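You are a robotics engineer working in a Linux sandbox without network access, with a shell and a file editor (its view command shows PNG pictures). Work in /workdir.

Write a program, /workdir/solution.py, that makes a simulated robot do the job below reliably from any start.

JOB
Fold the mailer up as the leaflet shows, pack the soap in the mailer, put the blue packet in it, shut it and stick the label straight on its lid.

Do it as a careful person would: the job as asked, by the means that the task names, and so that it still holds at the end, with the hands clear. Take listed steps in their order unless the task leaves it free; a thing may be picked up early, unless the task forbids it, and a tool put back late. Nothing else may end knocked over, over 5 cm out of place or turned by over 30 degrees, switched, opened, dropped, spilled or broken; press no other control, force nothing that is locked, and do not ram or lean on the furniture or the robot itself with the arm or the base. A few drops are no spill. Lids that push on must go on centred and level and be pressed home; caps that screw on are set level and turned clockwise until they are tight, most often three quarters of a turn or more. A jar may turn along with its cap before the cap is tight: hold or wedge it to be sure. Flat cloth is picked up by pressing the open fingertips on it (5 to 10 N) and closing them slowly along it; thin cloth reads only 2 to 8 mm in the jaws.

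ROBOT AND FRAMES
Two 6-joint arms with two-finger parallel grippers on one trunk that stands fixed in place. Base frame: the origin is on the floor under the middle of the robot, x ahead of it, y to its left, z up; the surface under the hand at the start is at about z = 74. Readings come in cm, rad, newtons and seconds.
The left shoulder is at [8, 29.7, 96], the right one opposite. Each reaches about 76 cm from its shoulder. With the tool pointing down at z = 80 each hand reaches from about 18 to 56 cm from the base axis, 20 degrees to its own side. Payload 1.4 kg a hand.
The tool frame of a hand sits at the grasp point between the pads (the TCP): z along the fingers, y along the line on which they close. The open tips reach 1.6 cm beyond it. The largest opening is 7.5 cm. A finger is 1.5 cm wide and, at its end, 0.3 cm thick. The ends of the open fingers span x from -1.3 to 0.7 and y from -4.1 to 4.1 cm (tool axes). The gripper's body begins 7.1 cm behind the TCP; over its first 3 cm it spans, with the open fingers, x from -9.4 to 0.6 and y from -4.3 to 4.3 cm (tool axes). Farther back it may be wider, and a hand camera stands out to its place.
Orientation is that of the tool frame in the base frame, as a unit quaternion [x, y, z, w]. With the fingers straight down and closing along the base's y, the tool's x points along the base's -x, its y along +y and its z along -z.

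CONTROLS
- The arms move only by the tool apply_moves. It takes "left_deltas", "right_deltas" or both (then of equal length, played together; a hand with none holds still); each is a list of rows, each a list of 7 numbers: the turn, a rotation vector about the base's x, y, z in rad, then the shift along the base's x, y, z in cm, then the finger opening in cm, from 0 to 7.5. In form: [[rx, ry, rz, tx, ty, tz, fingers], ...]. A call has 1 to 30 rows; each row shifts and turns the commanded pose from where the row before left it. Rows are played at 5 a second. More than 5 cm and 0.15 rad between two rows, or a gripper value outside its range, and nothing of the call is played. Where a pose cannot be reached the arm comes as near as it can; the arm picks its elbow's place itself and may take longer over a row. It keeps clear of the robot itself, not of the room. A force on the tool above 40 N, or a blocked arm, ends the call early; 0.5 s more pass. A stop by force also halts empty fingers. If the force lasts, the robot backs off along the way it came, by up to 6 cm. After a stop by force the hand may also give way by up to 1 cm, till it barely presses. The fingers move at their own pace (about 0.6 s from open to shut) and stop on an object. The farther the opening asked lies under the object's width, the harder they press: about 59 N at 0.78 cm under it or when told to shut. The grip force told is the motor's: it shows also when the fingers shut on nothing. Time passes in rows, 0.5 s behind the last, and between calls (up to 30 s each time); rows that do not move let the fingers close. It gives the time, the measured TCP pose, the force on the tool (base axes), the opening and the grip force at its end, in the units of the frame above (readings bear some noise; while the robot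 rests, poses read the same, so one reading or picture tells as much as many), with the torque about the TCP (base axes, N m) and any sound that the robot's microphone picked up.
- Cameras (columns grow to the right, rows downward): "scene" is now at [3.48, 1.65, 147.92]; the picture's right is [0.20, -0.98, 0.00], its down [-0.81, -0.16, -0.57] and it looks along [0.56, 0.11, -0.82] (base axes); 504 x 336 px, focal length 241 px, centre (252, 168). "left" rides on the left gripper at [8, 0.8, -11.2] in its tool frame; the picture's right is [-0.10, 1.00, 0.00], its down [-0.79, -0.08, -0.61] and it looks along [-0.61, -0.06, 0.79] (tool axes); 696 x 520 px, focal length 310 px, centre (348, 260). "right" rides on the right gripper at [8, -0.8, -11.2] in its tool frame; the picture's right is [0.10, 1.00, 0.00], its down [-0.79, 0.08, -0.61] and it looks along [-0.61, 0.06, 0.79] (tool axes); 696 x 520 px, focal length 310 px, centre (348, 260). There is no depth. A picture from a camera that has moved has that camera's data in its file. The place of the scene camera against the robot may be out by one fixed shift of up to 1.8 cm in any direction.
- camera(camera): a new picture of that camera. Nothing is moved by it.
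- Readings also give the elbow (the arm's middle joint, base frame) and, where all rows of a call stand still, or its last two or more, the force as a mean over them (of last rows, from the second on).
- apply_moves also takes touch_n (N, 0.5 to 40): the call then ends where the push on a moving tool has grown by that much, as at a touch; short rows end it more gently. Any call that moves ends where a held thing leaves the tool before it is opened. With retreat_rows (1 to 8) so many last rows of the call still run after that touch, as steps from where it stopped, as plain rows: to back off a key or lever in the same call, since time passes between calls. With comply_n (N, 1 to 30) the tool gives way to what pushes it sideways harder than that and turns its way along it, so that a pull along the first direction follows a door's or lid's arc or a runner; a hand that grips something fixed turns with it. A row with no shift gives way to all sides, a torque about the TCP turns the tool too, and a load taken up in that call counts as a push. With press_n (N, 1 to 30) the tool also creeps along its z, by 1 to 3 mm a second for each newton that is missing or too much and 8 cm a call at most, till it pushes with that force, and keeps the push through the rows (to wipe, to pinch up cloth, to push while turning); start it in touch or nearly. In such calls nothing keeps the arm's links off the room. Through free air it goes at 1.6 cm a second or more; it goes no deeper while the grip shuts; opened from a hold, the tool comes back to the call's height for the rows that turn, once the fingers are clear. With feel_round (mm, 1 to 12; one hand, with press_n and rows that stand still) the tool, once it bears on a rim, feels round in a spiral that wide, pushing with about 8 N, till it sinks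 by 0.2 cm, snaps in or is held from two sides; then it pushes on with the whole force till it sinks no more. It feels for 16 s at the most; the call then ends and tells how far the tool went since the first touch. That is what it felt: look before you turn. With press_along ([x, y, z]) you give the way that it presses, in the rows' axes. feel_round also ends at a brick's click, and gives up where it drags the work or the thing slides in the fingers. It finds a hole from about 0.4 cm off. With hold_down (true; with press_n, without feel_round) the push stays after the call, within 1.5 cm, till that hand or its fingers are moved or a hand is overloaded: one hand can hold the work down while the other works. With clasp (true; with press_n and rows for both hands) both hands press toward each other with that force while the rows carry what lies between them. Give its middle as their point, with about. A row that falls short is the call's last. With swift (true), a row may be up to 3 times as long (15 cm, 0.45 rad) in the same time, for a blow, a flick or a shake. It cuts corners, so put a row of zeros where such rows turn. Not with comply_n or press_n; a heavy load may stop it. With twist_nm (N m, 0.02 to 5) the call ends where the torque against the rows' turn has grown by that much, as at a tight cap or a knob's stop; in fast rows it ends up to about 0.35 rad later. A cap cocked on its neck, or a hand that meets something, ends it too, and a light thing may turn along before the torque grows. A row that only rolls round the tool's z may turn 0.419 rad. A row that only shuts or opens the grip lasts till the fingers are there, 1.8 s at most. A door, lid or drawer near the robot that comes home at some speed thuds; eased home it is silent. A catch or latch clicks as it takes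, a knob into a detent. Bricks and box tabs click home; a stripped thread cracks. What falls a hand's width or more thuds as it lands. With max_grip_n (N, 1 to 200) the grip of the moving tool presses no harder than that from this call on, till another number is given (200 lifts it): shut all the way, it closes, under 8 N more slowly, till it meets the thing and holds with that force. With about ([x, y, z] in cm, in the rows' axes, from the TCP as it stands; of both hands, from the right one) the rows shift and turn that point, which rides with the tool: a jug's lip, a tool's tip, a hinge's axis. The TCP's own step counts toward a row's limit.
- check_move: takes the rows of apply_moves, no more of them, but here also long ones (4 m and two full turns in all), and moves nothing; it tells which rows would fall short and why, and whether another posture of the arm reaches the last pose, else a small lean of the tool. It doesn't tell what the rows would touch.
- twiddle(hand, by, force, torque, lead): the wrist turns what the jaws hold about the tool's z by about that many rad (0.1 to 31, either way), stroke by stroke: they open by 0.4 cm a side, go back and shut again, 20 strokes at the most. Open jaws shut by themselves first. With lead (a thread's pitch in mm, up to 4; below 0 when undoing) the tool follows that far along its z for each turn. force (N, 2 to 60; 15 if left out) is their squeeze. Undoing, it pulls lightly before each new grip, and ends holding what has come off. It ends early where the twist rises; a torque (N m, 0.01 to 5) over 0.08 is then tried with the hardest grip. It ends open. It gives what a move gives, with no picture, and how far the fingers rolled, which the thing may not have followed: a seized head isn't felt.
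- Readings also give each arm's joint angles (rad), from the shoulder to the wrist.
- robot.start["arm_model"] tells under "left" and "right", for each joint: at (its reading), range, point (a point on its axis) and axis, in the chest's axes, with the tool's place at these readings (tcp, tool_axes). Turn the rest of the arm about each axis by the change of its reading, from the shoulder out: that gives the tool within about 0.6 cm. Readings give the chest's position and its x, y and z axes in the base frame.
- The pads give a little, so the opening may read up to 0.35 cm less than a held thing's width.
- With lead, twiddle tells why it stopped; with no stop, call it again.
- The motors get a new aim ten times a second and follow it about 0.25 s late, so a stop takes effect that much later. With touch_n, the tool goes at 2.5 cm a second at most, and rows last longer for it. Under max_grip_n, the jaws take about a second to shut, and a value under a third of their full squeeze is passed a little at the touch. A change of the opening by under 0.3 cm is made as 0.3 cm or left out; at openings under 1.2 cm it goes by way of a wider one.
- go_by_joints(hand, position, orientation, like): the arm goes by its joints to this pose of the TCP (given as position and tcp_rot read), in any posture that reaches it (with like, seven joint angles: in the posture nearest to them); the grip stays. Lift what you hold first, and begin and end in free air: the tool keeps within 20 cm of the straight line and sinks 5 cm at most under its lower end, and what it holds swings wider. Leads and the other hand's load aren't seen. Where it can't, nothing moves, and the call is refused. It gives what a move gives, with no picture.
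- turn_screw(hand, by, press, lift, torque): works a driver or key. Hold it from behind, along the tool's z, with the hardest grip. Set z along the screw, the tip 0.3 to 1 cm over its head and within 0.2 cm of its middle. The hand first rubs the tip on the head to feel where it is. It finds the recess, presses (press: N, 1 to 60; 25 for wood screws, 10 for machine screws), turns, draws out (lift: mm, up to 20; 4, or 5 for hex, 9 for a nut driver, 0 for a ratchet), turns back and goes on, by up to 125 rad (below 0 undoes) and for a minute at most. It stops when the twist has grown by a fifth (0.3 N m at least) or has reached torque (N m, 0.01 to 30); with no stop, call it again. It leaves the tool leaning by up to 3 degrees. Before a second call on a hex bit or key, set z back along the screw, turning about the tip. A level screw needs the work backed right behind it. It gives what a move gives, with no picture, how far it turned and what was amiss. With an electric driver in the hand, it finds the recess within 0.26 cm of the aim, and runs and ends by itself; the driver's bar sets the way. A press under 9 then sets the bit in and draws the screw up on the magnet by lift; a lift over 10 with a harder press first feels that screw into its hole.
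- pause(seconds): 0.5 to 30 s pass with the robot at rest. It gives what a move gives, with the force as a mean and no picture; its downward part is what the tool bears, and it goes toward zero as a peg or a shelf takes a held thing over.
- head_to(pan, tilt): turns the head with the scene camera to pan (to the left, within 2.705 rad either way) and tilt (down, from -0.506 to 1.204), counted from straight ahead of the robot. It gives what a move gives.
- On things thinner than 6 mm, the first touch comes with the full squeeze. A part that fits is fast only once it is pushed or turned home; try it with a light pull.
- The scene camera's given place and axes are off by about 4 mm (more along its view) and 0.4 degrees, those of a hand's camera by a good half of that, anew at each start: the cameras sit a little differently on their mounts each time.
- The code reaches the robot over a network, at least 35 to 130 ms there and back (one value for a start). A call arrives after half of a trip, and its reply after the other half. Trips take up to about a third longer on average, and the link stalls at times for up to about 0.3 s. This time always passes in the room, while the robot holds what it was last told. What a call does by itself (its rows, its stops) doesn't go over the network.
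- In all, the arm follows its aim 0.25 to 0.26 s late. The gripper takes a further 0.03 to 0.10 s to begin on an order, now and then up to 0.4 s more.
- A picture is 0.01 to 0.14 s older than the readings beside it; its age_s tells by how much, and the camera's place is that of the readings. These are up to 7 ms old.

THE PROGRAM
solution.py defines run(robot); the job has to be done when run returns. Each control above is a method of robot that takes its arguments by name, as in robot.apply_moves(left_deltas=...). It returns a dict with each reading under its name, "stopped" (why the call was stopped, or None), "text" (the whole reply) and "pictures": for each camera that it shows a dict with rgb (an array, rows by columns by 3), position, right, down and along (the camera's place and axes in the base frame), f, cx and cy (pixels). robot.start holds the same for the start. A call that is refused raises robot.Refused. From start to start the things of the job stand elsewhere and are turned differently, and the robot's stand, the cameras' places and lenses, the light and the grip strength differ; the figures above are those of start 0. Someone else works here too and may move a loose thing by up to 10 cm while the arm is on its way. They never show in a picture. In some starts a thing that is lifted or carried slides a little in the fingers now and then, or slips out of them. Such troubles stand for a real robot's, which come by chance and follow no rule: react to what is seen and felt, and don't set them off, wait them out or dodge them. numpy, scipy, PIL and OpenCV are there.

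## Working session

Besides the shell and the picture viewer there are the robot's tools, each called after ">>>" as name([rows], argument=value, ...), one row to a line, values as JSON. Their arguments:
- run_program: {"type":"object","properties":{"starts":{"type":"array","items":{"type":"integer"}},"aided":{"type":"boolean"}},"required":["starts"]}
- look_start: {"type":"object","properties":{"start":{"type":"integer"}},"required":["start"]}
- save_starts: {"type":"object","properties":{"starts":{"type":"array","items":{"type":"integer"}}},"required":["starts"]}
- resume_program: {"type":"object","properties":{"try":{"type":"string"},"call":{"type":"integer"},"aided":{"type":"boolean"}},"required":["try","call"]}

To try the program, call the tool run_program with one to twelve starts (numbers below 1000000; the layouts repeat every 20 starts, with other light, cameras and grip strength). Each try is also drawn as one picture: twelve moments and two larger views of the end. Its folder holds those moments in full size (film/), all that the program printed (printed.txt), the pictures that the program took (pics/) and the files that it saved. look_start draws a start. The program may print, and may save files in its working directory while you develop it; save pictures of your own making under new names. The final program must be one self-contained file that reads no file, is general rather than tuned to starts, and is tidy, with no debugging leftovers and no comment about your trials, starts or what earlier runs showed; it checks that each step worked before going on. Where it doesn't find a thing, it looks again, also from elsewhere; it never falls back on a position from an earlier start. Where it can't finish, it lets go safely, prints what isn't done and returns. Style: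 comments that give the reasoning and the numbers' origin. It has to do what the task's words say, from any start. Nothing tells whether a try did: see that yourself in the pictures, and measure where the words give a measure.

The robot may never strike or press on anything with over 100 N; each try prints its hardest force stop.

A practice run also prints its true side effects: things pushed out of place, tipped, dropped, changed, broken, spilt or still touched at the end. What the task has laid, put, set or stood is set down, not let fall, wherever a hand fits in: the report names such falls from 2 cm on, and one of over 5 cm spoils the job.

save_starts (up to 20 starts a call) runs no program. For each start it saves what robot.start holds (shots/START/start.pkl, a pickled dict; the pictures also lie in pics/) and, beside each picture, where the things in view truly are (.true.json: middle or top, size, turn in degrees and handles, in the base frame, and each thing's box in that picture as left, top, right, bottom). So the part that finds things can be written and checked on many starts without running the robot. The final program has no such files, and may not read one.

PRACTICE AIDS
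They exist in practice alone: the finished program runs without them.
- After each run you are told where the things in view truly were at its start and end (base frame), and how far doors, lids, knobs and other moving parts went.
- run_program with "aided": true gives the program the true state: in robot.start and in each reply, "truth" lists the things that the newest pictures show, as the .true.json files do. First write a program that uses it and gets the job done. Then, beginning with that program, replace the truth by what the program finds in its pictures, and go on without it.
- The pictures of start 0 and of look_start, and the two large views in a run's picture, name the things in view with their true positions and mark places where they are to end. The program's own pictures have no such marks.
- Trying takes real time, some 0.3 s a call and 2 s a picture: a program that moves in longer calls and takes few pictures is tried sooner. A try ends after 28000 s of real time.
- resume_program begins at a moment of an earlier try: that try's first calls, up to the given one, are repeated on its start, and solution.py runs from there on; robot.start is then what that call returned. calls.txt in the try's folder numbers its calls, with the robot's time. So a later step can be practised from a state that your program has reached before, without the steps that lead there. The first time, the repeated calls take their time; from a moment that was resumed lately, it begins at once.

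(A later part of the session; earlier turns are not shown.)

>>> run_program(starts=[100,101,102,103,104,105,108,110,111,112,113,116], aided=true)

```text
start 100: the program ran to its end; ended at 1041 s after 589 calls; force stops 0; side effects: none; picture: runs/082_start100/film.png
truly, at the start (base frame, cm): mailer middle [51.2, 6.8, 74.1], turned 37.0 degrees; soap middle [44.0, 39.6, 74.9], turned 64.0 degrees; mailer inside top [51.0, 7.2, 74.3], turned 37.0 degrees; blue packet middle [59.2, 44.9, 74.8], turned 0.0 degrees; label middle [54.4, -24.5, 81.5], turned -110.0 degrees; mailer tuck flap middle [37.7, 25.1, 74.1], turned to -0.0 degrees (shut 90.0, open 0.0); mailer left lid wing middle [33.8, 13.3, 74.1], turned to 0.0 degrees (shut 90.0, open 0.0); mailer left inner wall middle [36.8, -3.8, 74.1], turned to -0.0 degrees (shut 90.0, open 0.0); mailer lid middle [42.0, 19.2, 74.1], turned to -0.0 degrees (shut 90.0, open 0.0); mailer left wall top middle [39.2, -2.1, 74.1], turned to -0.0 degrees (shut 90.0, open 0.0); mailer left outer wall middle [41.6, -0.3, 74.1], turned to -0.0 degrees (shut 90.0, open 0.0); mailer left back ear middle [37.6, 6.3, 74.1], turned to 0.0 degrees (shut 90.0, open 0.0); mailer back wall middle [46.5, 13.1, 74.1], turned to -0.0 degrees (shut 90.0, open 0.0); mailer right lid wing middle [50.1, 25.3, 74.1], turned to 0.0 degrees (shut 90.0, open 0.0); mailer left front ear middle [46.8, -6.0, 74.1], turned to -0.0 degrees (shut 90.0, open 0.0); mailer right back ear middle [55.7, 19.7, 74.1], turned to 0.0 degrees (shut 90.0, open 0.0)
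truly, at the end (base frame, cm): label middle [41.3, 4.0, 79.4], turned -89.0 degrees; folded red t-shirt middle [46.9, 65.5, 77.1], turned -89.0 degrees; bottle cap middle [43.7, -70.5, 75.1], turned 90.0 degrees; folded red t-shirt middle [47.2, 65.9, 75.0], turned -91.0 degrees; refill bottle middle [52.7, -76.5, 80.9], turned 4.0 degrees; mailer left wall top middle [41.1, 14.7, 79.5], turned to 80.2 degrees (shut 90.0, open 0.0)
truly, parts that move: mailer tuck flap turns from 90 (shut) to 0 (open) degrees: -0 at the start, -0.8 to 144.4 on the way, 88 at the end; mailer left lid wing turns from 90 (shut) to 0 (open) degrees: 0 at the start, 0 to 139.5 on the way, 88.8 at the end; mailer left inner wall turns from 90 (shut) to 0 (open) degrees: -0 at the start, -0.1 to 110.5 on the way, 98.9 at the end; mailer lid turns from 90 (shut) to 0 (open) degrees: -0 at the start, -3.5 to 91.5 on the way, 91.5 at the end; mailer left wall top turns from 90 (shut) to 0 (open) degrees: -0 at the start, -0.1 to 99.4 on the way, 80.2 at the end; mailer left outer wall turns from 90 (shut) to 0 (open) degrees: -0 at the start, -0 to 90.5 on the way, 89.6 at the end; mailer left back ear turns from 90 (shut) to 0 (open) degrees: 0 at the start, -8.4 to 138 on the way, 89.5 at the end; mailer back wall turns from 90 (shut) to 0 (open) degrees: -0 at the start, -0 to 121.2 on the way, 91.2 at the end

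start 101: the program ran to its end; ended at 1081 s after 581 calls; force stops 0; side effects: none; picture: runs/082_start101/film.png
truly, at the start (base frame, cm): mailer middle [39.9, 10.6, 74.1], turned 81.0 degrees; soap middle [35.4, 48.8, 74.9], turned 86.0 degrees; mailer inside top [39.5, 10.7, 74.3], turned 81.0 degrees; blue packet middle [31.9, 33.8, 74.8], turned 36.0 degrees; label middle [34.0, -24.0, 81.5], turned -110.0 degrees; mailer left back ear middle [30.5, 0.7, 74.1], turned to 0.0 degrees (shut 90.0, open 0.0); mailer left lid wing middle [23.0, 3.1, 74.1], turned to 0.0 degrees (shut 90.0, open 0.0); mailer left outer wall middle [38.0, -1.2, 74.1], turned to -0.0 degrees (shut 90.0, open 0.0); mailer left wall top middle [37.5, -4.2, 74.1], turned to -0.0 degrees (shut 90.0, open 0.0); mailer back wall middle [32.1, 11.8, 74.1], turned to -0.0 degrees (shut 90.0, open 0.0); mailer lid middle [24.6, 13.0, 74.1], turned to -0.0 degrees (shut 90.0, open 0.0); mailer right inner wall middle [42.7, 28.3, 74.1], turned to 0.0 degrees (shut 90.0, open 0.0); mailer left inner wall middle [37.1, -7.0, 74.1], turned to -0.0 degrees (shut 90.0, open 0.0); mailer right wall top middle [42.2, 25.4, 74.1], turned to -0.0 degrees (shut 90.0, open 0.0); mailer right back ear middle [34.1, 22.9, 74.1], turned to 0.0 degrees (shut 90.0, open 0.0); mailer tuck flap middle [17.4, 14.2, 74.1], turned to -0.0 degrees (shut 90.0, open 0.0)
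truly, at the end (base frame, cm): label middle [40.6, 3.7, 79.4], turned -92.0 degrees; bottle cap middle [33.7, -65.5, 75.1], turned 90.0 degrees; folded red t-shirt middle [36.9, 70.5, 77.1], turned -89.0 degrees; folded red t-shirt middle [37.2, 71.0, 75.0], turned -91.0 degrees; refill bottle middle [42.7, -71.5, 80.9], turned 4.0 degrees; label feeder middle [38.3, -25.5, 77.7], turned -110.0 degrees; refill bottle middle [42.7, -80.0, 80.9], turned -90.0 degrees; refill bottle middle [51.2, -71.5, 80.9], turned 51.0 degrees; refill bottle middle [51.2, -80.0, 80.9], turned -43.0 degrees; mailer left wall top middle [40.8, 14.5, 79.5], turned to 79.6 degrees (shut 90.0, open 0.0); mailer left outer wall middle [40.8, 14.8, 76.8], turned to 89.6 degrees (shut 90.0, open 0.0); mailer left inner wall middle [40.8, 14.1, 77.0], turned to 99.5 degrees (shut 90.0, open 0.0)
truly, parts that move: mailer left back ear turns from 90 (shut) to 0 (open) degrees: 0 at the start, -1.1 to 140 on the way, 89.5 at the end; mailer left lid wing turns from 90 (shut) to 0 (open) degrees: 0 at the start, 0 to 138.5 on the way, 88.8 at the end; mailer left outer wall turns from 90 (shut) to 0 (open) degrees: -0 at the start, -0 to 90.5 on the way, 89.6 at the end; mailer left wall top turns from 90 (shut) to 0 (open) degrees: -0 at the start, -0 to 99.4 on the way, 79.6 at the end; mailer back wall turns from 90 (shut) to 0 (open) degrees: -0 at the start, -0 to 139.6 on the way, 91.2 at the end; mailer lid turns from 90 (shut) to 0 (open) degrees: -0 at the start, -5.3 to 91.5 on the way, 91.4 at the end; mailer right inner wall turns from 90 (shut) to 0 (open) degrees: 0 at the start, 0 to 106.9 on the way, 97.8 at the end; mailer left inner wall turns from 90 (shut) to 0 (open) degrees: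 -0 at the start, -0.1 to 109.2 on the way, 99.5 at the end

start 102: the program ran to its end; ended at 1003 s after 558 calls; force stops 0; side effects: none; picture: runs/082_start102/film.png
truly, at the start (base frame, cm): mailer middle [33.8, 5.0, 74.1], turned -72.0 degrees; soap middle [31.0, 49.6, 74.9], turned 72.0 degrees; mailer inside top [34.2, 5.1, 74.3], turned -72.0 degrees; blue packet middle [49.9, 28.8, 74.8], turned -59.0 degrees; label middle [52.2, -25.3, 81.5], turned -88.0 degrees; mailer right front ear middle [30.0, -8.0, 74.1], turned to -0.0 degrees (shut 90.0, open 0.0); mailer front wall middle [26.4, 2.6, 74.1], turned to 0.0 degrees (shut 90.0, open 0.0); mailer right outer wall middle [37.5, -6.4, 74.1], turned to -0.0 degrees (shut 90.0, open 0.0); mailer right wall top middle [38.5, -9.2, 74.1], turned to -0.0 degrees (shut 90.0, open 0.0); mailer right inner wall middle [39.4, -12.0, 74.1], turned to 0.0 degrees (shut 90.0, open 0.0); mailer left inner wall middle [28.3, 22.0, 74.1], turned to -0.0 degrees (shut 90.0, open 0.0); mailer left wall top middle [29.2, 19.3, 74.1], turned to -0.0 degrees (shut 90.0, open 0.0); mailer left outer wall middle [30.1, 16.4, 74.1], turned to -0.0 degrees (shut 90.0, open 0.0); mailer left back ear middle [37.6, 18.0, 74.1], turned to 0.0 degrees (shut 90.0, open 0.0); mailer left front ear middle [23.1, 13.3, 74.1], turned to -0.0 degrees (shut 90.0, open 0.0); mailer right back ear middle [44.6, -3.3, 74.1], turned to 0.0 degrees (shut 90.0, open 0.0)
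truly, at the end (base frame, cm): label middle [38.8, 3.8, 79.4], turned -91.0 degrees; bottle cap middle [38.7, -65.5, 75.1], turned 90.0 degrees; folded red t-shirt middle [41.9, 70.5, 77.1], turned -89.0 degrees; folded red t-shirt middle [42.2, 70.9, 75.0], turned -91.0 degrees; refill bottle middle [47.7, -71.5, 80.9], turned 4.0 degrees; refill bottle middle [47.7, -80.0, 80.9], turned -90.0 degrees; refill bottle middle [56.2, -71.5, 80.9], turned 51.0 degrees; mailer left wall top middle [38.3, 15.0, 79.5], turned to 80.0 degrees (shut 90.0, open 0.0)
truly, parts that move: mailer right front ear turns from 90 (shut) to 0 (open) degrees: -0 at the start, -12.2 to 145 on the way, 89.4 at the end; mailer front wall turns from 90 (shut) to 0 (open) degrees: 0 at the start, 0 to 142.2 on the way, 89.3 at the end; mailer right outer wall turns from 90 (shut) to 0 (open) degrees: -0 at the start, -0 to 90.5 on the way, 89.5 at the end; mailer right wall top turns from 90 (shut) to 0 (open) degrees: -0 at the start, -0.3 to 98 on the way, 81.2 at the end; mailer right inner wall turns from 90 (shut) to 0 (open) degrees: 0 at the start, 0 to 109.7 on the way, 97.9 at the end; mailer left inner wall turns from 90 (shut) to 0 (open) degrees: -0 at the start, -0 to 110.2 on the way, 99.1 at the end; mailer left wall top turns from 90 (shut) to 0 (open) degrees: -0 at the start, -0 to 99.3 on the way, 80 at the end; mailer left outer wall turns from 90 (shut) to 0 (open) degrees: -0 at the start, -0 to 90.5 on the way, 89.6 at the end

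start 103: the program ran to its end; ended at 985 s after 560 calls; force stops 0; side effects: none; picture: runs/082_start103/film.png
truly, at the start (base frame, cm): mailer middle [37.1, 0.1, 74.1], turned -84.0 degrees; soap middle [57.1, 25.4, 74.9], turned -99.0 degrees; mailer inside top [37.5, 0.2, 74.3], turned -84.0 degrees; blue packet middle [35.8, 36.8, 74.8], turned -66.0 degrees; label middle [54.3, -26.1, 81.5], turned -86.0 degrees; mailer left inner wall middle [35.2, 17.9, 74.1], turned to -0.0 degrees (shut 90.0, open 0.0); mailer left wall top middle [35.5, 15.0, 74.1], turned to -0.0 degrees (shut 90.0, open 0.0); mailer left outer wall middle [35.8, 12.1, 74.1], turned to -0.0 degrees (shut 90.0, open 0.0); mailer left back ear middle [43.5, 12.1, 74.1], turned to 0.0 degrees (shut 90.0, open 0.0); mailer left front ear middle [28.2, 10.5, 74.1], turned to -0.0 degrees (shut 90.0, open 0.0); mailer left lid wing middle [51.4, 11.8, 74.1], turned to 0.0 degrees (shut 90.0, open 0.0); mailer back wall middle [44.8, 1.0, 74.1], turned to -0.0 degrees (shut 90.0, open 0.0); mailer front wall middle [29.3, -0.7, 74.1], turned to 0.0 degrees (shut 90.0, open 0.0); mailer lid middle [52.4, 1.8, 74.1], turned to -0.0 degrees (shut 90.0, open 0.0); mailer tuck flap middle [59.7, 2.6, 74.1], turned to -0.0 degrees (shut 90.0, open 0.0); mailer right outer wall middle [38.4, -11.8, 74.1], turned to -0.0 degrees (shut 90.0, open 0.0)
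truly, at the end (base frame, cm): label middle [40.5, 4.3, 79.4], turned -93.0 degrees; folded red t-shirt middle [41.9, 55.5, 77.1], turned -89.0 degrees; folded red t-shirt middle [42.2, 56.0, 75.0], turned -91.0 degrees; mailer left wall top middle [40.0, 15.1, 79.5], turned to 80.4 degrees (shut 90.0, open 0.0); mailer left outer wall middle [40.0, 15.4, 76.8], turned to 89.5 degrees (shut 90.0, open 0.0)
truly, parts that move: mailer left inner wall turns from 90 (shut) to 0 (open) degrees: -0 at the start, -0 to 110.4 on the way, 98.7 at the end; mailer left wall top turns from 90 (shut) to 0 (open) degrees: -0 at the start, -0 to 99.4 on the way, 80.4 at the end; mailer left outer wall turns from 90 (shut) to 0 (open) degrees: -0 at the start, -0 to 90.5 on the way, 89.5 at the end; mailer left back ear turns from 90 (shut) to 0 (open) degrees: 0 at the start, -7.7 to 135 on the way, 89.5 at the end; mailer left front ear turns from 90 (shut) to 0 (open) degrees: -0 at the start, -12 to 144.5 on the way, 89.4 at the end; mailer left lid wing turns from 90 (shut) to 0 (open) degrees: 0 at the start, 0 to 137.9 on the way, 88.8 at the end; mailer back wall turns from 90 (shut) to 0 (open) degrees: -0 at the start, -0 to 120.9 on the way, 91.2 at the end; mailer front wall turns from 90 (shut) to 0 (open) degrees: 0 at the start, 0 to 142.1 on the way, 89.2 at the end

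start 104: the program ran to its end; ended at 929 s after 526 calls; force stops 0; side effects: none; picture: runs/082_start104/film.png
truly, at the start (base frame, cm): mailer middle [41.8, 13.7, 74.1], turned -76.0 degrees; soap middle [52.6, 47.2, 74.9], turned 104.0 degrees; mailer inside top [42.2, 13.8, 74.3], turned -76.0 degrees; blue packet middle [52.7, 35.8, 74.8], turned -166.0 degrees; label middle [41.8, -21.0, 81.5], turned -69.0 degrees; mailer right front ear middle [37.0, 1.0, 74.1], turned to -0.0 degrees (shut 90.0, open 0.0); mailer front wall middle [34.2, 11.9, 74.1], turned to 0.0 degrees (shut 90.0, open 0.0); mailer left inner wall middle [37.6, 31.1, 74.1], turned to -0.0 degrees (shut 90.0, open 0.0); mailer left wall top middle [38.3, 28.3, 74.1], turned to -0.0 degrees (shut 90.0, open 0.0); mailer left front ear middle [31.7, 22.8, 74.1], turned to -0.0 degrees (shut 90.0, open 0.0); mailer left outer wall middle [39.0, 25.4, 74.1], turned to -0.0 degrees (shut 90.0, open 0.0); mailer right outer wall middle [44.6, 2.1, 74.1], turned to -0.0 degrees (shut 90.0, open 0.0); mailer right wall top middle [45.3, -0.8, 74.1], turned to -0.0 degrees (shut 90.0, open 0.0); mailer right inner wall middle [46.0, -3.7, 74.1], turned to 0.0 degrees (shut 90.0, open 0.0); mailer left back ear middle [46.6, 26.4, 74.1], turned to 0.0 degrees (shut 90.0, open 0.0); mailer right back ear middle [51.9, 4.6, 74.1], turned to 0.0 degrees (shut 90.0, open 0.0)
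truly, at the end (base frame, cm): label middle [39.8, 3.5, 79.4], turned -95.0 degrees; bottle cap middle [43.7, -65.5, 75.1], turned 90.0 degrees; folded red t-shirt middle [46.9, 70.5, 77.1], turned -89.0 degrees; folded red t-shirt middle [47.2, 70.9, 75.0], turned -91.0 degrees; refill bottle middle [52.7, -71.5, 80.9], turned 4.0 degrees; mailer left wall top middle [39.7, 14.2, 79.5], turned to 80.5 degrees (shut 90.0, open 0.0)
truly, parts that move: mailer right front ear turns from 90 (shut) to 0 (open) degrees: -0 at the start, -10.5 to 141.3 on the way, 89.4 at the end; mailer front wall turns from 90 (shut) to 0 (open) degrees: 0 at the start, 0 to 141.4 on the way, 89.3 at the end; mailer left inner wall turns from 90 (shut) to 0 (open) degrees: -0 at the start, -0 to 101.6 on the way, 98.7 at the end; mailer left wall top turns from 90 (shut) to 0 (open) degrees: -0 at the start, -0 to 99.4 on the way, 80.5 at the end; mailer left front ear turns from 90 (shut) to 0 (open) degrees: -0 at the start, -10.5 to 145 on the way, 89.4 at the end; mailer left outer wall turns from 90 (shut) to 0 (open) degrees: -0 at the start, -0 to 90.5 on the way, 89.5 at the end; mailer right outer wall turns from 90 (shut) to 0 (open) degrees: -0 at the start, -0 to 90.5 on the way, 89.5 at the end; mailer right wall top turns from 90 (shut) to 0 (open) degrees: -0 at the start, -0.2 to 98.8 on the way, 81.7 at the end

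start 105: the program ran to its end; ended at 1024 s after 579 calls; force stops 0; side effects: none; picture: runs/082_start105/film.png
truly, at the start (base frame, cm): mailer middle [51.5, 0.7, 74.1], turned 112.0 degrees; soap middle [45.6, 39.4, 74.9], turned -132.0 degrees; mailer inside top [51.2, 0.5, 74.3], turned 112.0 degrees; blue packet middle [36.3, 23.8, 74.8], turned -73.0 degrees; label middle [49.3, -33.8, 81.5], turned -103.0 degrees; mailer tuck flap middle [30.5, -7.8, 74.1], turned to -0.0 degrees (shut 90.0, open 0.0); mailer lid middle [37.2, -5.1, 74.1], turned to -0.0 degrees (shut 90.0, open 0.0); mailer right lid wing middle [33.4, 4.2, 74.1], turned to 0.0 degrees (shut 90.0, open 0.0); mailer right inner wall middle [44.8, 17.3, 74.1], turned to 0.0 degrees (shut 90.0, open 0.0); mailer right wall top middle [45.9, 14.6, 74.1], turned to -0.0 degrees (shut 90.0, open 0.0); mailer left lid wing middle [40.9, -14.5, 74.1], turned to 0.0 degrees (shut 90.0, open 0.0); mailer right back ear middle [40.2, 8.2, 74.1], turned to 0.0 degrees (shut 90.0, open 0.0); mailer back wall middle [44.3, -2.2, 74.1], turned to -0.0 degrees (shut 90.0, open 0.0); mailer right outer wall middle [47.0, 11.8, 74.1], turned to -0.0 degrees (shut 90.0, open 0.0); mailer right front ear middle [54.4, 14.0, 74.1], turned to -0.0 degrees (shut 90.0, open 0.0); mailer left back ear middle [48.6, -12.6, 74.1], turned to 0.0 degrees (shut 90.0, open 0.0)
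truly, at the end (base frame, cm): label middle [41.3, 3.6, 79.4], turned -92.0 degrees; folded red t-shirt middle [46.9, 60.5, 77.1], turned -89.0 degrees; folded red t-shirt middle [47.2, 60.9, 75.0], turned -91.0 degrees; bottle cap middle [43.7, -75.5, 75.1], turned 90.0 degrees; label feeder middle [53.8, -34.8, 77.7], turned -103.0 degrees; mailer left wall top middle [41.3, 14.5, 79.5], turned to 81.0 degrees (shut 90.0, open 0.0); mailer left outer wall middle [41.4, 14.8, 76.8], turned to 89.5 degrees (shut 90.0, open 0.0)
truly, parts that move: mailer tuck flap turns from 90 (shut) to 0 (open) degrees: -0 at the start, -0.5 to 139.9 on the way, 88 at the end; mailer lid turns from 90 (shut) to 0 (open) degrees: -0 at the start, -4.7 to 91.5 on the way, 91.5 at the end; mailer right lid wing turns from 90 (shut) to 0 (open) degrees: 0 at the start, 0 to 146.5 on the way, 88.8 at the end; mailer right inner wall turns from 90 (shut) to 0 (open) degrees: 0 at the start, 0 to 106.6 on the way, 97.6 at the end; mailer right wall top turns from 90 (shut) to 0 (open) degrees: -0 at the start, -0.3 to 99.1 on the way, 81.5 at the end; mailer left lid wing turns from 90 (shut) to 0 (open) degrees: 0 at the start, 0 to 143.3 on the way, 88.8 at the end; mailer right back ear turns from 90 (shut) to 0 (open) degrees: 0 at the start, -8.4 to 139.3 on the way, 89.5 at the end; mailer back wall turns from 90 (shut) to 0 (open) degrees: -0 at the start, -0 to 121.3 on the way, 91.2 at the end

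start 108: the program ran to its end; ended at 1111 s after 614 calls; force stops 0; side effects: none; picture: runs/082_start108/film.png
truly, at the start (base frame, cm): mailer middle [33.2, -1.6, 74.1], turned 135.0 degrees; soap middle [35.6, 38.7, 74.9], turned -123.0 degrees; mailer inside top [32.9, -1.9, 74.3], turned 135.0 degrees; blue packet middle [47.4, 26.2, 74.8], turned -37.0 degrees; label middle [39.7, -30.1, 81.5], turned -97.0 degrees; mailer left back ear middle [35.6, -15.0, 74.1], turned to 0.0 degrees (shut 90.0, open 0.0); mailer back wall middle [27.6, -7.1, 74.1], turned to -0.0 degrees (shut 90.0, open 0.0); mailer left lid wing middle [29.2, -19.7, 74.1], turned to 0.0 degrees (shut 90.0, open 0.0); mailer lid middle [22.2, -12.5, 74.1], turned to -0.0 degrees (shut 90.0, open 0.0); mailer left outer wall middle [41.6, -10.2, 74.1], turned to -0.0 degrees (shut 90.0, open 0.0); mailer right front ear middle [30.8, 11.7, 74.1], turned to -0.0 degrees (shut 90.0, open 0.0); mailer left wall top middle [43.7, -12.3, 74.1], turned to -0.0 degrees (shut 90.0, open 0.0); mailer left inner wall middle [45.8, -14.4, 74.1], turned to -0.0 degrees (shut 90.0, open 0.0); mailer tuck flap middle [17.0, -17.6, 74.1], turned to -0.0 degrees (shut 90.0, open 0.0); mailer right inner wall middle [20.6, 11.1, 74.1], turned to 0.0 degrees (shut 90.0, open 0.0); mailer left front ear middle [46.5, -4.2, 74.1], turned to -0.0 degrees (shut 90.0, open 0.0)
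truly, at the end (base frame, cm): label middle [41.1, 4.0, 79.4], turned -92.0 degrees; folded red t-shirt middle [36.9, 60.5, 77.1], turned -89.0 degrees; folded red t-shirt middle [37.2, 60.9, 75.0], turned -91.0 degrees; bottle cap middle [33.7, -75.5, 75.1], turned 90.0 degrees; label feeder middle [44.3, -30.7, 77.7], turned -97.0 degrees; refill bottle middle [42.7, -81.5, 80.9], turned 4.0 degrees; mailer left wall top middle [40.6, 14.7, 79.5], turned to 80.1 degrees (shut 90.0, open 0.0); refill bottle middle [51.2, -81.5, 80.9], turned 51.0 degrees; mailer left outer wall middle [40.6, 15.1, 76.8], turned to 89.6 degrees (shut 90.0, open 0.0)
truly, parts that move: mailer left back ear turns from 90 (shut) to 0 (open) degrees: 0 at the start, -1.2 to 134.1 on the way, 89.5 at the end; mailer back wall turns from 90 (shut) to 0 (open) degrees: -0 at the start, -0 to 91.4 on the way, 91.2 at the end; mailer left lid wing turns from 90 (shut) to 0 (open) degrees: 0 at the start, 0 to 141.6 on the way, 88.8 at the end; mailer lid turns from 90 (shut) to 0 (open) degrees: -0 at the start, -2.3 to 91.5 on the way, 91.4 at the end; mailer left outer wall turns from 90 (shut) to 0 (open) degrees: -0 at the start, -0 to 90.5 on the way, 89.6 at the end; mailer right front ear turns from 90 (shut) to 0 (open) degrees: -0 at the start, -12 to 141.2 on the way, 89.4 at the end; mailer left wall top turns from 90 (shut) to 0 (open) degrees: -0 at the start, -0 to 98.7 on the way, 80.1 at the end; mailer left inner wall turns from 90 (shut) to 0 (open) degrees: -0 at the start, -0 to 110.1 on the way, 99 at the end

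start 110: the program ran to its end; ended at 1097 s after 615 calls; force stops 0; side effects: none; picture: runs/082_start110/film.png
truly, at the start (base frame, cm): mailer middle [27.3, -8.6, 74.1], turned -91.0 degrees; soap middle [46.9, 10.6, 74.9], turned 84.0 degrees; mailer inside top [27.7, -8.6, 74.3], turned -91.0 degrees; blue packet middle [37.5, 18.0, 74.8], turned -68.0 degrees; label middle [44.8, -46.1, 81.5], turned -84.0 degrees; mailer right back ear middle [34.7, -19.9, 74.1], turned to 0.0 degrees (shut 90.0, open 0.0); mailer left inner wall middle [27.7, 9.3, 74.1], turned to 0.0 degrees (shut 90.0, open 0.0); mailer left wall top middle [27.6, 6.4, 74.1], turned to -0.0 degrees (shut 90.0, open 0.0); mailer left outer wall middle [27.5, 3.4, 74.1], turned to -0.0 degrees (shut 90.0, open 0.0); mailer right outer wall middle [27.0, -20.5, 74.1], turned to -0.0 degrees (shut 90.0, open 0.0); mailer right wall top middle [26.9, -23.5, 74.1], turned to 0.0 degrees (shut 90.0, open 0.0); mailer left back ear middle [35.2, 2.5, 74.1], turned to 0.0 degrees (shut 90.0, open 0.0); mailer right inner wall middle [26.9, -26.4, 74.1], turned to 0.0 degrees (shut 90.0, open 0.0); mailer right lid wing middle [42.6, -19.0, 74.1], turned to 0.0 degrees (shut 90.0, open 0.0); mailer left front ear middle [19.9, 2.8, 74.1], turned to -0.0 degrees (shut 90.0, open 0.0); mailer left lid wing middle [43.0, 1.2, 74.1], turned to 0.0 degrees (shut 90.0, open 0.0)
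truly, at the end (base frame, cm): label middle [39.5, 4.5, 79.4], turned -91.0 degrees; folded red t-shirt middle [41.9, 50.5, 77.1], turned -89.0 degrees; folded red t-shirt middle [42.2, 50.9, 75.0], turned -91.0 degrees; label feeder middle [49.3, -45.6, 77.7], turned -84.0 degrees; bottle cap middle [38.7, -85.5, 75.1], turned 90.0 degrees; mailer left wall top middle [39.5, 15.2, 79.5], turned to 82.0 degrees (shut 90.0, open 0.0); mailer left outer wall middle [39.5, 15.6, 76.8], turned to 89.5 degrees (shut 90.0, open 0.0)
truly, parts that move: mailer right back ear turns from 90 (shut) to 0 (open) degrees: 0 at the start, -8.9 to 138 on the way, 89.5 at the end; mailer left inner wall turns from 90 (shut) to 0 (open) degrees: 0 at the start, 0 to 105.9 on the way, 97.1 at the end; mailer left wall top turns from 90 (shut) to 0 (open) degrees: -0 at the start, -0 to 99.4 on the way, 82 at the end; mailer left outer wall turns from 90 (shut) to 0 (open) degrees: -0 at the start, -0 to 90.5 on the way, 89.5 at the end; mailer right outer wall turns from 90 (shut) to 0 (open) degrees: -0 at the start, -0.1 to 90.5 on the way, 89.6 at the end; mailer right wall top turns from 90 (shut) to 0 (open) degrees: 0 at the start, -0.4 to 88.8 on the way, 79.1 at the end; mailer left back ear turns from 90 (shut) to 0 (open) degrees: 0 at the start, -1 to 140.8 on the way, 89.5 at the end; mailer right inner wall turns from 90 (shut) to 0 (open) degrees: 0 at the start, 0 to 110.2 on the way, 100 at the end

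start 111: the program ran to its end; ended at 418 s after 190 calls; force stops 1, the hardest at 43 N; side effects: none; picture: runs/082_start111/film.png
truly, at the start (base frame, cm): mailer middle [41.8, -10.1, 74.1], turned -33.0 degrees; soap middle [51.7, 29.8, 74.9], turned 121.0 degrees; mailer inside top [42.0, -9.8, 74.3], turned -33.0 degrees; blue packet middle [29.4, 7.4, 74.8], turned 67.0 degrees; label middle [36.6, -40.2, 81.5], turned -60.0 degrees; mailer front wall middle [37.5, -16.6, 74.1], turned to 0.0 degrees (shut 90.0, open 0.0); mailer left front ear middle [28.2, -10.3, 74.1], turned to -0.0 degrees (shut 90.0, open 0.0); mailer right front ear middle [46.9, -22.7, 74.1], turned to -0.0 degrees (shut 90.0, open 0.0); mailer left outer wall middle [31.7, -3.5, 74.1], turned to -0.0 degrees (shut 90.0, open 0.0); mailer left back ear middle [36.6, 2.5, 74.1], turned to 0.0 degrees (shut 90.0, open 0.0); mailer left lid wing middle [41.8, 8.4, 74.1], turned to 0.0 degrees (shut 90.0, open 0.0); mailer right outer wall middle [51.8, -16.7, 74.1], turned to -0.0 degrees (shut 90.0, open 0.0); mailer left wall top middle [29.2, -1.9, 74.1], turned to -0.0 degrees (shut 90.0, open 0.0); label feeder middle [40.6, -37.9, 77.7], turned -60.0 degrees; mailer left inner wall middle [26.8, -0.3, 74.1], turned to -0.0 degrees (shut 90.0, open 0.0); mailer back wall middle [46.1, -3.6, 74.1], turned to -0.0 degrees (shut 90.0, open 0.0)
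truly, at the end (base frame, cm): mailer middle [19.7, 1.5, 74.2], turned -52.0 degrees; soap middle [28.9, 34.6, 74.9], turned 90.0 degrees; mailer inside top [20.0, 1.7, 74.3], turned -52.0 degrees; blue packet middle [51.7, 37.6, 74.8], turned 0.0 degrees; label middle [36.6, -40.2, 81.5], turned -60.0 degrees; folded red t-shirt middle [41.9, 55.5, 77.1], turned -89.0 degrees; folded red t-shirt middle [42.2, 55.9, 75.0], turned -91.0 degrees; label feeder middle [40.6, -37.9, 77.7], turned -60.0 degrees; mailer left lid wing middle [24.0, 17.8, 80.3], turned to 0.0 degrees (shut 90.0, open 0.0); bottle cap middle [38.7, -80.5, 75.1], turned 90.0 degrees; mailer tuck flap middle [34.8, 13.4, 84.6], turned to 0.6 degrees (shut 90.0, open 0.0); mailer left back ear middle [18.4, 14.7, 75.6], turned to 0.0 degrees (shut 90.0, open 0.0); mailer left inner wall middle [8.6, 15.5, 74.1], turned to 0.0 degrees (shut 90.0, open 0.0)
truly, parts that move: mailer front wall turns from 90 (shut) to 0 (open) degrees: 0 at the start, 0 to 142.7 on the way, 84.5 at the end; mailer left front ear turns from 90 (shut) to 0 (open) degrees: -0 at the start, -13.2 to -0 on the way, -1.3 at the end; mailer right front ear turns from 90 (shut) to 0 (open) degrees: -0 at the start, -13.2 to -0 on the way, -1.2 at the end; mailer left outer wall turns from 90 (shut) to 0 (open) degrees: -0 at the start, -0 to 0.6 on the way, 0.6 at the end; mailer left back ear turns from 90 (shut) to 0 (open) degrees: 0 at the start, 0 to 0 on the way, 0 at the end; mailer left lid wing turns from 90 (shut) to 0 (open) degrees: 0 at the start, 0 to 0 on the way, 0 at the end; mailer right outer wall turns from 90 (shut) to 0 (open) degrees: -0 at the start, -0 to 1.2 on the way, -0 at the end; mailer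 left wall top turns from 90 (shut) to 0 (open) degrees: -0 at the start, -0 to -0 on the way, -0 at the end

start 112: the program ran to its end; ended at 1019 s after 594 calls; force stops 0; side effects: none; picture: runs/082_start112/film.png
truly, at the start (base frame, cm): mailer middle [48.4, -17.4, 74.1], turned -16.0 degrees; soap middle [32.8, 33.6, 74.9], turned -144.0 degrees; mailer inside top [48.5, -17.0, 74.3], turned -16.0 degrees; blue packet middle [30.4, 2.0, 74.8], turned -117.0 degrees; label middle [53.7, -37.1, 81.5], turned -79.0 degrees; mailer left front ear middle [35.5, -21.6, 74.1], turned to -0.0 degrees (shut 90.0, open 0.0); mailer left outer wall middle [36.9, -14.0, 74.1], turned to -0.0 degrees (shut 90.0, open 0.0); mailer left wall top middle [34.0, -13.2, 74.1], turned to -0.0 degrees (shut 90.0, open 0.0); mailer left inner wall middle [31.2, -12.4, 74.1], turned to -0.0 degrees (shut 90.0, open 0.0); mailer left lid wing middle [43.0, 0.3, 74.1], turned to 0.0 degrees (shut 90.0, open 0.0); mailer front wall middle [46.2, -24.8, 74.1], turned to 0.0 degrees (shut 90.0, open 0.0); mailer left back ear middle [39.8, -6.9, 74.1], turned to 0.0 degrees (shut 90.0, open 0.0); mailer back wall middle [50.6, -9.9, 74.1], turned to -0.0 degrees (shut 90.0, open 0.0); mailer tuck flap middle [54.8, 4.4, 74.1], turned to -0.0 degrees (shut 90.0, open 0.0); mailer lid middle [52.7, -2.5, 74.1], turned to -0.0 degrees (shut 90.0, open 0.0); mailer right front ear middle [57.1, -27.9, 74.1], turned to -0.0 degrees (shut 90.0, open 0.0)
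truly, at the end (base frame, cm): label middle [40.0, 4.0, 79.4], turned -94.0 degrees; folded red t-shirt middle [46.9, 55.5, 77.1], turned -89.0 degrees; folded red t-shirt middle [47.2, 55.9, 75.0], turned -91.0 degrees; bottle cap middle [43.7, -80.5, 75.1], turned 90.0 degrees; label feeder middle [58.2, -36.2, 77.7], turned -79.0 degrees; mailer left wall top middle [39.7, 15.1, 79.5], turned to 80.4 degrees (shut 90.0, open 0.0)
truly, parts that move: mailer left front ear turns from 90 (shut) to 0 (open) degrees: -0 at the start, -13.6 to 144.1 on the way, 89.4 at the end; mailer left outer wall turns from 90 (shut) to 0 (open) degrees: -0 at the start, -0 to 90.5 on the way, 89.5 at the end; mailer left wall top turns from 90 (shut) to 0 (open) degrees: -0 at the start, -0 to 99.5 on the way, 80.4 at the end; mailer left inner wall turns from 90 (shut) to 0 (open) degrees: -0 at the start, -0 to 109.6 on the way, 98.7 at the end; mailer left lid wing turns from 90 (shut) to 0 (open) degrees: 0 at the start, 0 to 140.8 on the way, 88.8 at the end; mailer front wall turns from 90 (shut) to 0 (open) degrees: 0 at the start, 0 to 142.9 on the way, 89.3 at the end; mailer left back ear turns from 90 (shut) to 0 (open) degrees: 0 at the start, -7.7 to 140.5 on the way, 89.5 at the end; mailer back wall turns from 90 (shut) to 0 (open) degrees: -0 at the start, -0 to 139.8 on the way, 91.2 at the end

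start 113: the program ran to its end; ended at 499 s after 201 calls; force stops 0; side effects: none; picture: runs/082_start113/film.png
truly, at the start (base frame, cm): mailer middle [37.9, 12.6, 74.1], turned -71.0 degrees; soap middle [28.6, 44.7, 74.9], turned -161.0 degrees; mailer inside top [38.2, 12.8, 74.3], turned -71.0 degrees; blue packet middle [45.7, 39.8, 74.8], turned -179.0 degrees; label middle [32.6, -28.8, 81.5], turned -79.0 degrees; label feeder middle [37.1, -27.9, 77.7], turned -79.0 degrees; mailer left wall top middle [32.9, 26.8, 74.1], turned to -0.0 degrees (shut 90.0, open 0.0); mailer left inner wall middle [31.9, 29.5, 74.1], turned to -0.0 degrees (shut 90.0, open 0.0); mailer left outer wall middle [33.9, 23.9, 74.1], turned to -0.0 degrees (shut 90.0, open 0.0); mailer left front ear middle [26.9, 20.7, 74.1], turned to -0.0 degrees (shut 90.0, open 0.0); mailer left back ear middle [41.4, 25.7, 74.1], turned to 0.0 degrees (shut 90.0, open 0.0); mailer front wall middle [30.5, 10.1, 74.1], turned to 0.0 degrees (shut 90.0, open 0.0); mailer back wall middle [45.2, 15.2, 74.1], turned to -0.0 degrees (shut 90.0, open 0.0); mailer left lid wing middle [49.2, 27.3, 74.1], turned to 0.0 degrees (shut 90.0, open 0.0); mailer lid middle [52.4, 17.7, 74.1], turned to -0.0 degrees (shut 90.0, open 0.0); bottle cap middle [38.7, -65.5, 75.1], turned 90.0 degrees
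truly, at the end (base frame, cm): mailer middle [33.6, 6.0, 74.1], turned -62.0 degrees; soap middle [28.6, 44.7, 74.9], turned -161.0 degrees; mailer inside top [34.0, 6.2, 74.3], turned -62.0 degrees; blue packet middle [45.7, 39.8, 74.8], turned -179.0 degrees; label middle [32.6, -28.8, 81.5], turned -79.0 degrees; bottle cap middle [38.7, -65.5, 75.1], turned 90.0 degrees; folded red t-shirt middle [41.9, 70.5, 77.1], turned -89.0 degrees; label feeder middle [37.1, -27.9, 77.7], turned -79.0 degrees; folded red t-shirt middle [42.2, 70.9, 75.0], turned -91.0 degrees; refill bottle middle [47.7, -71.5, 80.9], turned 4.0 degrees; mailer left inner wall middle [25.3, 21.8, 74.2], turned to -0.0 degrees (shut 90.0, open 0.0); mailer left wall top middle [26.6, 19.2, 74.2], turned to -0.0 degrees (shut 90.0, open 0.0); mailer left lid wing middle [42.1, 21.8, 77.8], turned to 0.0 degrees (shut 90.0, open 0.0); mailer left back ear middle [35.0, 19.4, 75.1], turned to -0.3 degrees (shut 90.0, open 0.0); refill bottle middle [47.7, -80.0, 80.9], turned -90.0 degrees; mailer left outer wall middle [28.0, 16.6, 74.2], turned to 0.1 degrees (shut 90.0, open 0.0)
truly, parts that move: mailer left wall top turns from 90 (shut) to 0 (open) degrees: -0 at the start, -0 to -0 on the way, -0 at the end; mailer left inner wall turns from 90 (shut) to 0 (open) degrees: -0 at the start, -0 to -0 on the way, -0 at the end; mailer left outer wall turns from 90 (shut) to 0 (open) degrees: -0 at the start, -0 to 0.1 on the way, 0.1 at the end; mailer left front ear turns from 90 (shut) to 0 (open) degrees: -0 at the start, -0 to -0 on the way, 0 at the end; mailer left back ear turns from 90 (shut) to 0 (open) degrees: 0 at the start, -1 to 0 on the way, -0.3 at the end; mailer front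 wall turns from 90 (shut) to 0 (open) degrees: 0 at the start, 0 to 0 on the way, 0 at the end; mailer back wall turns from 90 (shut) to 0 (open) degrees: -0 at the start, -0 to 64.7 on the way, 21.3 at the end; mailer left lid wing turns from 90 (shut) to 0 (open) degrees: 0 at the start, 0 to 0 on the way, 0 at the end

start 116: the program ran to its end; ended at 1028 s after 579 calls; force stops 0; side effects: none; picture: runs/082_start116/film.png
truly, at the start (base frame, cm): mailer middle [40.5, -1.2, 74.1], turned 103.0 degrees; soap middle [33.6, 25.2, 74.9], turned 144.0 degrees; mailer inside top [40.1, -1.3, 74.3], turned 103.0 degrees; blue packet middle [44.3, 38.5, 74.8], turned 23.0 degrees; label middle [31.6, -42.2, 81.5], turned -96.0 degrees; mailer right inner wall middle [36.5, 16.2, 74.1], turned to 0.0 degrees (shut 90.0, open 0.0); mailer left back ear middle [35.5, -13.9, 74.1], turned to 0.0 degrees (shut 90.0, open 0.0); mailer left lid wing middle [27.6, -14.5, 74.1], turned to 0.0 degrees (shut 90.0, open 0.0); mailer right wall top middle [37.1, 13.4, 74.1], turned to -0.0 degrees (shut 90.0, open 0.0); mailer right outer wall middle [37.8, 10.5, 74.1], turned to -0.0 degrees (shut 90.0, open 0.0); mailer back wall middle [32.9, -3.0, 74.1], turned to -0.0 degrees (shut 90.0, open 0.0); mailer lid middle [25.4, -4.7, 74.1], turned to -0.0 degrees (shut 90.0, open 0.0); mailer right back ear middle [30.5, 8.0, 74.1], turned to 0.0 degrees (shut 90.0, open 0.0); mailer left outer wall middle [43.2, -12.9, 74.1], turned to -0.0 degrees (shut 90.0, open 0.0); mailer right front ear middle [45.4, 11.5, 74.1], turned to -0.0 degrees (shut 90.0, open 0.0); mailer left wall top middle [43.9, -15.8, 74.1], turned to -0.0 degrees (shut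 90.0, open 0.0)
truly, at the end (base frame, cm): label middle [40.9, 3.6, 79.4], turned -93.0 degrees; label feeder middle [36.1, -42.7, 77.7], turned -96.0 degrees; folded red t-shirt middle [41.9, 55.5, 77.1], turned -89.0 degrees; folded red t-shirt middle [42.2, 55.9, 75.0], turned -91.0 degrees; bottle cap middle [38.7, -80.5, 75.1], turned 90.0 degrees; mailer left wall top middle [40.7, 14.6, 79.5], turned to 79.9 degrees (shut 90.0, open 0.0)
truly, parts that move: mailer right inner wall turns from 90 (shut) to 0 (open) degrees: 0 at the start, 0 to 106.4 on the way, 96.3 at the end; mailer left back ear turns from 90 (shut) to 0 (open) degrees: 0 at the start, -1.1 to 136 on the way, 89.5 at the end; mailer left lid wing turns from 90 (shut) to 0 (open) degrees: 0 at the start, 0 to 138.2 on the way, 88.8 at the end; mailer right wall top turns from 90 (shut) to 0 (open) degrees: -0 at the start, -0.3 to 98.6 on the way, 82.8 at the end; mailer right outer wall turns from 90 (shut) to 0 (open) degrees: -0 at the start, -0 to 90.5 on the way, 89.5 at the end; mailer back wall turns from 90 (shut) to 0 (open) degrees: -0 at the start, -0 to 121.1 on the way, 91.2 at the end; mailer lid turns from 90 (shut) to 0 (open) degrees: -0 at the start, -4.3 to 91.5 on the way, 91.4 at the end; mailer right back ear turns from 90 (shut) to 0 (open) degrees: 0 at the start, -7.5 to 142.4 on the way, 89.4 at the end
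```

```bash
cd /workdir && dev/sm 82 200; grep -c "SEE scoop_lid" runs/082_*/log.txt | sed 's/runs.082_start//;s/.log.txt//' | tr '\n' ' '
```

```text
== runs/082_start100
!! TROUBLE 2 the lid did not come up ['fold_front', 'lift_lid'] x=36.1 y=5.0 yaw=-59.3 back=20
END 1040.4 real 1677
== runs/082_start101
!! TROUBLE 1 the packet was missed ['make_room', 'pick_up'] x=39.9 y=10.6 yaw=81.0
END 1080.1 real 1686
== runs/082_start102
END 1002.6 real 1589
== runs/082_start103
END 984.8 real 1540
== runs/082_start104
END 928.8 real 1554
== runs/082_start105
END 1024.0 real 1618
== runs/082_start108
!! TROUBLE 1 the packet was missed ['make_room', 'pick_up'] x=33.2 y=-1.6 yaw=135.0
END 1109.3 real 1789
== runs/082_start110
!! TROUBLE 4 the back ear did not stay folded ['<lambda>', 'fold_ears', 'fold_flap'] x=37.5 y=4.2 yaw=-89.7 back=75 be-=81 front=85 lid=6
END 1096.4 real 1692
== runs/082_start111
!! TROUBLE 1 the soap was missed ['make_room', 'pick_up'] x=41.8 y=-10.1 yaw=-33.0
!! TROUBLE 1 the packet slipped out of the fingers ['make_room', 'set_down'] x=41.8 y=-10.1 yaw=-33.0
!! TROUBLE 3 the left hand was stopped ['fold_back', 'move'] x=20.2 y=1.7 yaw=-53.4 back=42 front=85
!! TROUBLE 3 the blank is out of reach ['fold_back', 'slide_blank'] x=19.7 y=1.7 yaw=-53.4 back=36 front=85
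GAVE UP
== runs/082_start112
END 1019.1 real 1628
== runs/082_start113
!! TROUBLE 2 the lid did not come up ['fold_front', 'lift_lid'] x=33.7 y=5.9 yaw=-60.2 back=20 tuck=-7
!! TROUBLE 2 the lid did not come up ['fold_front', 'lift_lid'] x=34.1 y=6.3 yaw=-62.6 back=20 tuck=-7
!! TROUBLE 2 the lid did not come up ['fold_front', 'lift_lid'] x=33.3 y=6.0 yaw=-62.2 back=21 tuck=-8
GAVE UP
== runs/082_start116
END 1027.5 real 1608
100:3 101:1 102:2 103:2 104:1 105:1 108:1 110:1 111:1 112:1 113:9 116:1 
```

```bash
cd /workdir && for s in 100 102 103 113 104 110; do echo == $s; grep -E "scoop_lid:(10|11|12)" runs/082_start$s/log.txt | cut -c1-125 | sed 's/x=.*yaw=[^ ]* back/back/' | head -9; done; dev/lg 111 3-3 150 82 | head -22
```

```text
== 100
182 scoop_lid:10 move L e-0.0,0.4,-0.1 | back=20
187 scoop_lid:11 move L |
   SEE scoop_lid:12 95s back=19(-1) mis=0.000 0s |
215 scoop_lid:10 move L | back=21 lid=-0
220 scoop_lid:11 move L |
   SEE scoop_lid:12 107s back=19(-1) mis=0.000 0s |
247 scoop_lid:10 move L | back=22 lid=-0
252 scoop_lid:11 move L | back=20
   SEE scoop_lid:12 118s back=18(-1) mis=0.000 0s |
== 102
181 scoop_lid:10 move L | back=19
186 scoop_lid:11 move L |
   SEE scoop_lid:12 88s back=19(-1) mis=0.000 0s |
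214 scoop_lid:10 move L | back=21 lid=-0
219 scoop_lid:11 move L |
   SEE scoop_lid:12 99s back=20(-0) mis=0.000 0s |
== 103
186 scoop_lid:10 move L | back=20
191 scoop_lid:11 move L |
   SEE scoop_lid:12 92s back=19(-1) mis=0.000 0s |
220 scoop_lid:10 move L e0.1,1.7,-0.6 F6,5,-6 | x=33.1 yaw=-57 tilt=2 tuck=-24 side+=2 back=61 lid=15 fe+=2
225 scoop_lid:11 move L | x=34.1 y=5.6 yaw=-63 tilt=0 back=25 tuck=-9 lid=0
   SEE scoop_lid:12 104s back=22(-3) mis=0.000 0s |
== 113
145 scoop_lid:10 move L | back=20
150 scoop_lid:11 move L |
   SEE scoop_lid:12 72s back=19(-1) mis=0.002 0s |
177 scoop_lid:10 move L | back=23 lid=-0
182 scoop_lid:11 move L | back=20 tuck=-7
   SEE scoop_lid:12 82s back=17(-2) mis=0.002 0s |
210 scoop_lid:10 move L | back=22 lid=-0
215 scoop_lid:11 move L | back=20 tuck=-7
   SEE scoop_lid:12 94s back=18(-2) mis=0.002 0s |
== 104
153 scoop_lid:10 move L e0.6,1.1,-0.1 F2,4,1 | tuck=-9 back=69 lid=8
158 scoop_lid:11 move L | back=22 tuck=-1 lid=-1
   SEE scoop_lid:12 74s back=22(-1) mis=0.000 0s |
== 110
250 scoop_lid:10 move L | back=20
255 scoop_lid:11 move L |
   SEE scoop_lid:12 121s back=19(-0) mis=0.000 0s |
STEP 3 folding the back wall call 171 t=360 real=421
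   SEE see_walls:2 172s,173r x=32.8(-0.5) y=5.1(+0.1) yaw=-95(+0.1) front=90(+5) back=22(+1) rock=21(-0) mis=0.000 1s |
366 fold_back:6 approach L e0.4,-0.1,0.4 |
379 hold:10 go R | x=32.9 tilt=0 z=0.1
381 hold:11 press R e-0.2,0.0,-0.4 F-0,-1,10 |
383 hold:11 press R e-0.3,0.0,-0.4 F1,-1,18 |
385 hold:11 press R e-0.3,0.0,-0.5 F1,-3,24 |
   SEE fold_back:10 182s x=32.8(-0.2) y=5.0(-0.0) yaw=-95(+0.1) front=85(+0) back=21 mis=0.000 0s |
   TEXT stopped in row 25 (right hand): the force on the tool passed its limit at 43 N (the readings are from after the stop); the commanded pose is n
391 fold_back:12 move L | x=20.2 y=1.7 yaw=-53 back=42
!! TROUBLE 3 the left hand was stopped ['fold_back', 'move'] x=20.2 y=1.7 yaw=-53.4 back=42 front=85
392 let_go:12 follow L | x=19.7 back=36
STEP 3 folding the back wall call 188 t=407 real=467
   SEE see_walls:2 189s x=20.6(+0.9) y=2.3(+0.8) yaw=-58(-5.6) front=85 back=16 rock=6(+6) mis=0.011 0s |
!! TROUBLE 3 the blank is out of reach ['fold_back', 'slide_blank'] x=19.7 y=1.7 yaw=-53.4 back=36 front=85
STEP 3 folding the back wall call 189 t=407 real=478
   SEE see_walls:2 190s x=19.6(-0.1) y=1.3(-0.2) yaw=-52(+0.5) front=84 back=36 rock=-0(-0) mis=0.000 0s |
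!! TROUBLE 3 the blank is out of reach ['fold_back', 'slide_blank'] x=19.7 y=1.7 yaw=-53.4 back=36 front=85
GAVE UP
```

```bash
cd /workdir && for s in 100 101 108 110 112 116; do echo == $s; grep -E "fold_back:(12|13|14|16)" runs/082_start$s/log.txt | cut -c1-135; done; dev/lg 101 1-1 130 82 | head -16;  dev/lg 108 1-1 130 82 | head -14; dev/lg 111 1-1 130 82 | head -12
```

```text
== 100
367 fold_back:12 move L e0.4,-0.2,0.1 F2,0,4 | lid=16 be+=-4 be-=-3
378 fold_back:13 wait | lid=14 be+=-8 be-=-8
382 fold_back:14 move L | be+=-1 lid=4 be-=-1 back=82
   SEE fold_back:16 166s x=33.7(-0.6) y=5.1(+0.2) yaw=-99(+0.0) front=70(-14) back=84(+1) mis=0.000 0s |
== 101
367 fold_back:12 move L e0.4,-0.4,0.4 F1,-0,4 | lid=14 be+=-3 back=138
378 fold_back:13 wait | lid=11 be+=-7
382 fold_back:14 move L | be+=-1 lid=1 back=82
   SEE fold_back:16 161s x=30.3(-0.8) y=9.1(+0.6) yaw=-90(+1.0) front=71(-13) back=81(-0) mis=0.000 0s |
== 108
397 fold_back:12 move L F0,2,4 | lid=16 be+=-4
407 fold_back:13 wait | lid=14 be+=-8
411 fold_back:14 move L | be+=-1 lid=4 back=82
   SEE fold_back:16 189s x=29.6(-0.6) y=-5.4(+0.1) yaw=-91(+0.3) front=94 back=84(+2) mis=0.000 0s |
== 110
356 fold_back:12 move L e0.4,-0.3,-0.3 F3,-2,4 | lid=19 be+=-4 back=139
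366 fold_back:13 wait | lid=16 be+=-9
370 fold_back:14 move L e-0.1,-0.1,-0.4 | be+=-1 lid=6 back=83
   SEE fold_back:16 167s x=33.5(+1.3) y=4.7(-0.1) yaw=-99(-0.3) front=80(-5) back=86(+4) mis=0.000 0s |
== 112
364 fold_back:12 move L e0.4,-0.3,0.2 F2,0,4 | lid=14 be+=-3 be-=-3 back=138
374 fold_back:13 wait | lid=11 be+=-8 be-=-8
378 fold_back:14 move L | be+=-1 lid=1 be-=-1 back=82
   SEE fold_back:16 174s x=33.7(+0.1) y=4.7(-0.3) yaw=-99(-0.8) front=72(-13) back=82(+0) mis=0.000 0s |
== 116
349 fold_back:12 move L e0.4,-0.2,0.2 | lid=15 be+=-3
360 fold_back:13 wait | lid=12 be+=-8
364 fold_back:14 move L | be+=-1 lid=2 back=82
   SEE fold_back:16 166s x=33.6(-0.3) y=7.4(+0.4) yaw=-99(+0.3) front=74 back=83(+1) mis=0.000 0s |
STEP 1 making room call 40 t=85 real=86
   SEE make_room:3 41s x=39.0(-0.9) y=11.3(+0.7) yaw=82(+0.9) mis=0.025 0s |
   FIND goods soap 42s 0.59 [33.9 49.2 86.5] |
   FIND goods packet 43s 0.71 [30.8 34.4 36.5] |
   FIND goods packet 45l 0.92 [30.5 34.5 37. ] |
   FIND goods packet 47l 0.93 [30.6 34.4 37. ] |
97 pick_up:23 settle L | packet=34.4,39.1,74.8,36,0
!! TROUBLE 1 the packet was missed ['make_room', 'pick_up'] x=39.9 y=10.6 yaw=81.0
STEP 1 making room call 53 t=116 real=112
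   SEE make_room:3 54s x=39.0(-0.9) y=11.3(+0.7) yaw=82(+0.9) mis=0.024 0s |
   FIND goods soap 55s 0.58 [33.9 49.2 86.5] |
   FIND goods packet 56s 0.68 [33.2 40.1 36.5] |
DONE x=39.9 y=10.6 yaw=81.0
STEP 1 making room call 40 t=79 real=80
   SEE make_room:3 41s x=32.6(-0.6) y=-1.6(+0.0) yaw=135(-0.2) mis=0.014 0s |
   FIND goods soap 42s 0.67 [34.9 38.6 57.5] |
   FIND goods packet 43s 0.67 [ 46.7  26.3 142.5] |
   FIND goods packet 45l 0.83 [ 46.4  26.7 143. ] |
   FIND goods packet 47l 0.84 [ 46.4  26.7 143. ] |
90 pick_up:23 settle L | packet=43.1,30.1,74.9,-35,0
91 pick_up:23 settle L | packet=41,31.8,74.8,-34,0
!! TROUBLE 1 the packet was missed ['make_room', 'pick_up'] x=33.2 y=-1.6 yaw=135.0
STEP 1 making room call 53 t=107 real=105
   SEE make_room:3 54s x=32.6(-0.6) y=-1.6(+0.0) yaw=135(-0.2) mis=0.014 0s |
   FIND goods soap 55s 0.67 [34.9 38.6 57.5] |
   FIND goods packet 56s 0.7 [ 40.3  31.8 146. ] |
   FIND goods packet 58l 0.86 [ 39.9  32.3 145. ] |
STEP 1 making room call 40 t=76 real=80
   SEE make_room:3 41s x=41.6(-0.2) y=-10.1(+0.0) yaw=-33(-0.1) mis=0.013 0s |
   FIND goods soap 42s 0.66 [ 51.5  29.7 121. ] |
   FIND goods soap 44l 0.8 [ 50.9  30.4 121. ] |
   FIND goods soap 46l 0.81 [ 50.9  30.5 121. ] |
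88 pick_up:23 settle L | soap=53.2,24,74.9,121,0
89 pick_up:23 settle L | soap=53.9,20.9,74.9,120,0
!! TROUBLE 1 the soap was missed ['make_room', 'pick_up'] x=41.8 y=-10.1 yaw=-33.0
STEP 1 making room call 52 t=107 real=105
   SEE make_room:3 53s x=41.6(-0.2) y=-10.1(+0.0) yaw=-33(-0.1) mis=0.013 0s |
   FIND goods soap 54s 0.67 [ 53.7  20.9 120.5] |
   FIND goods soap 56l 0.82 [ 53.3  21.5 120. ] |
```

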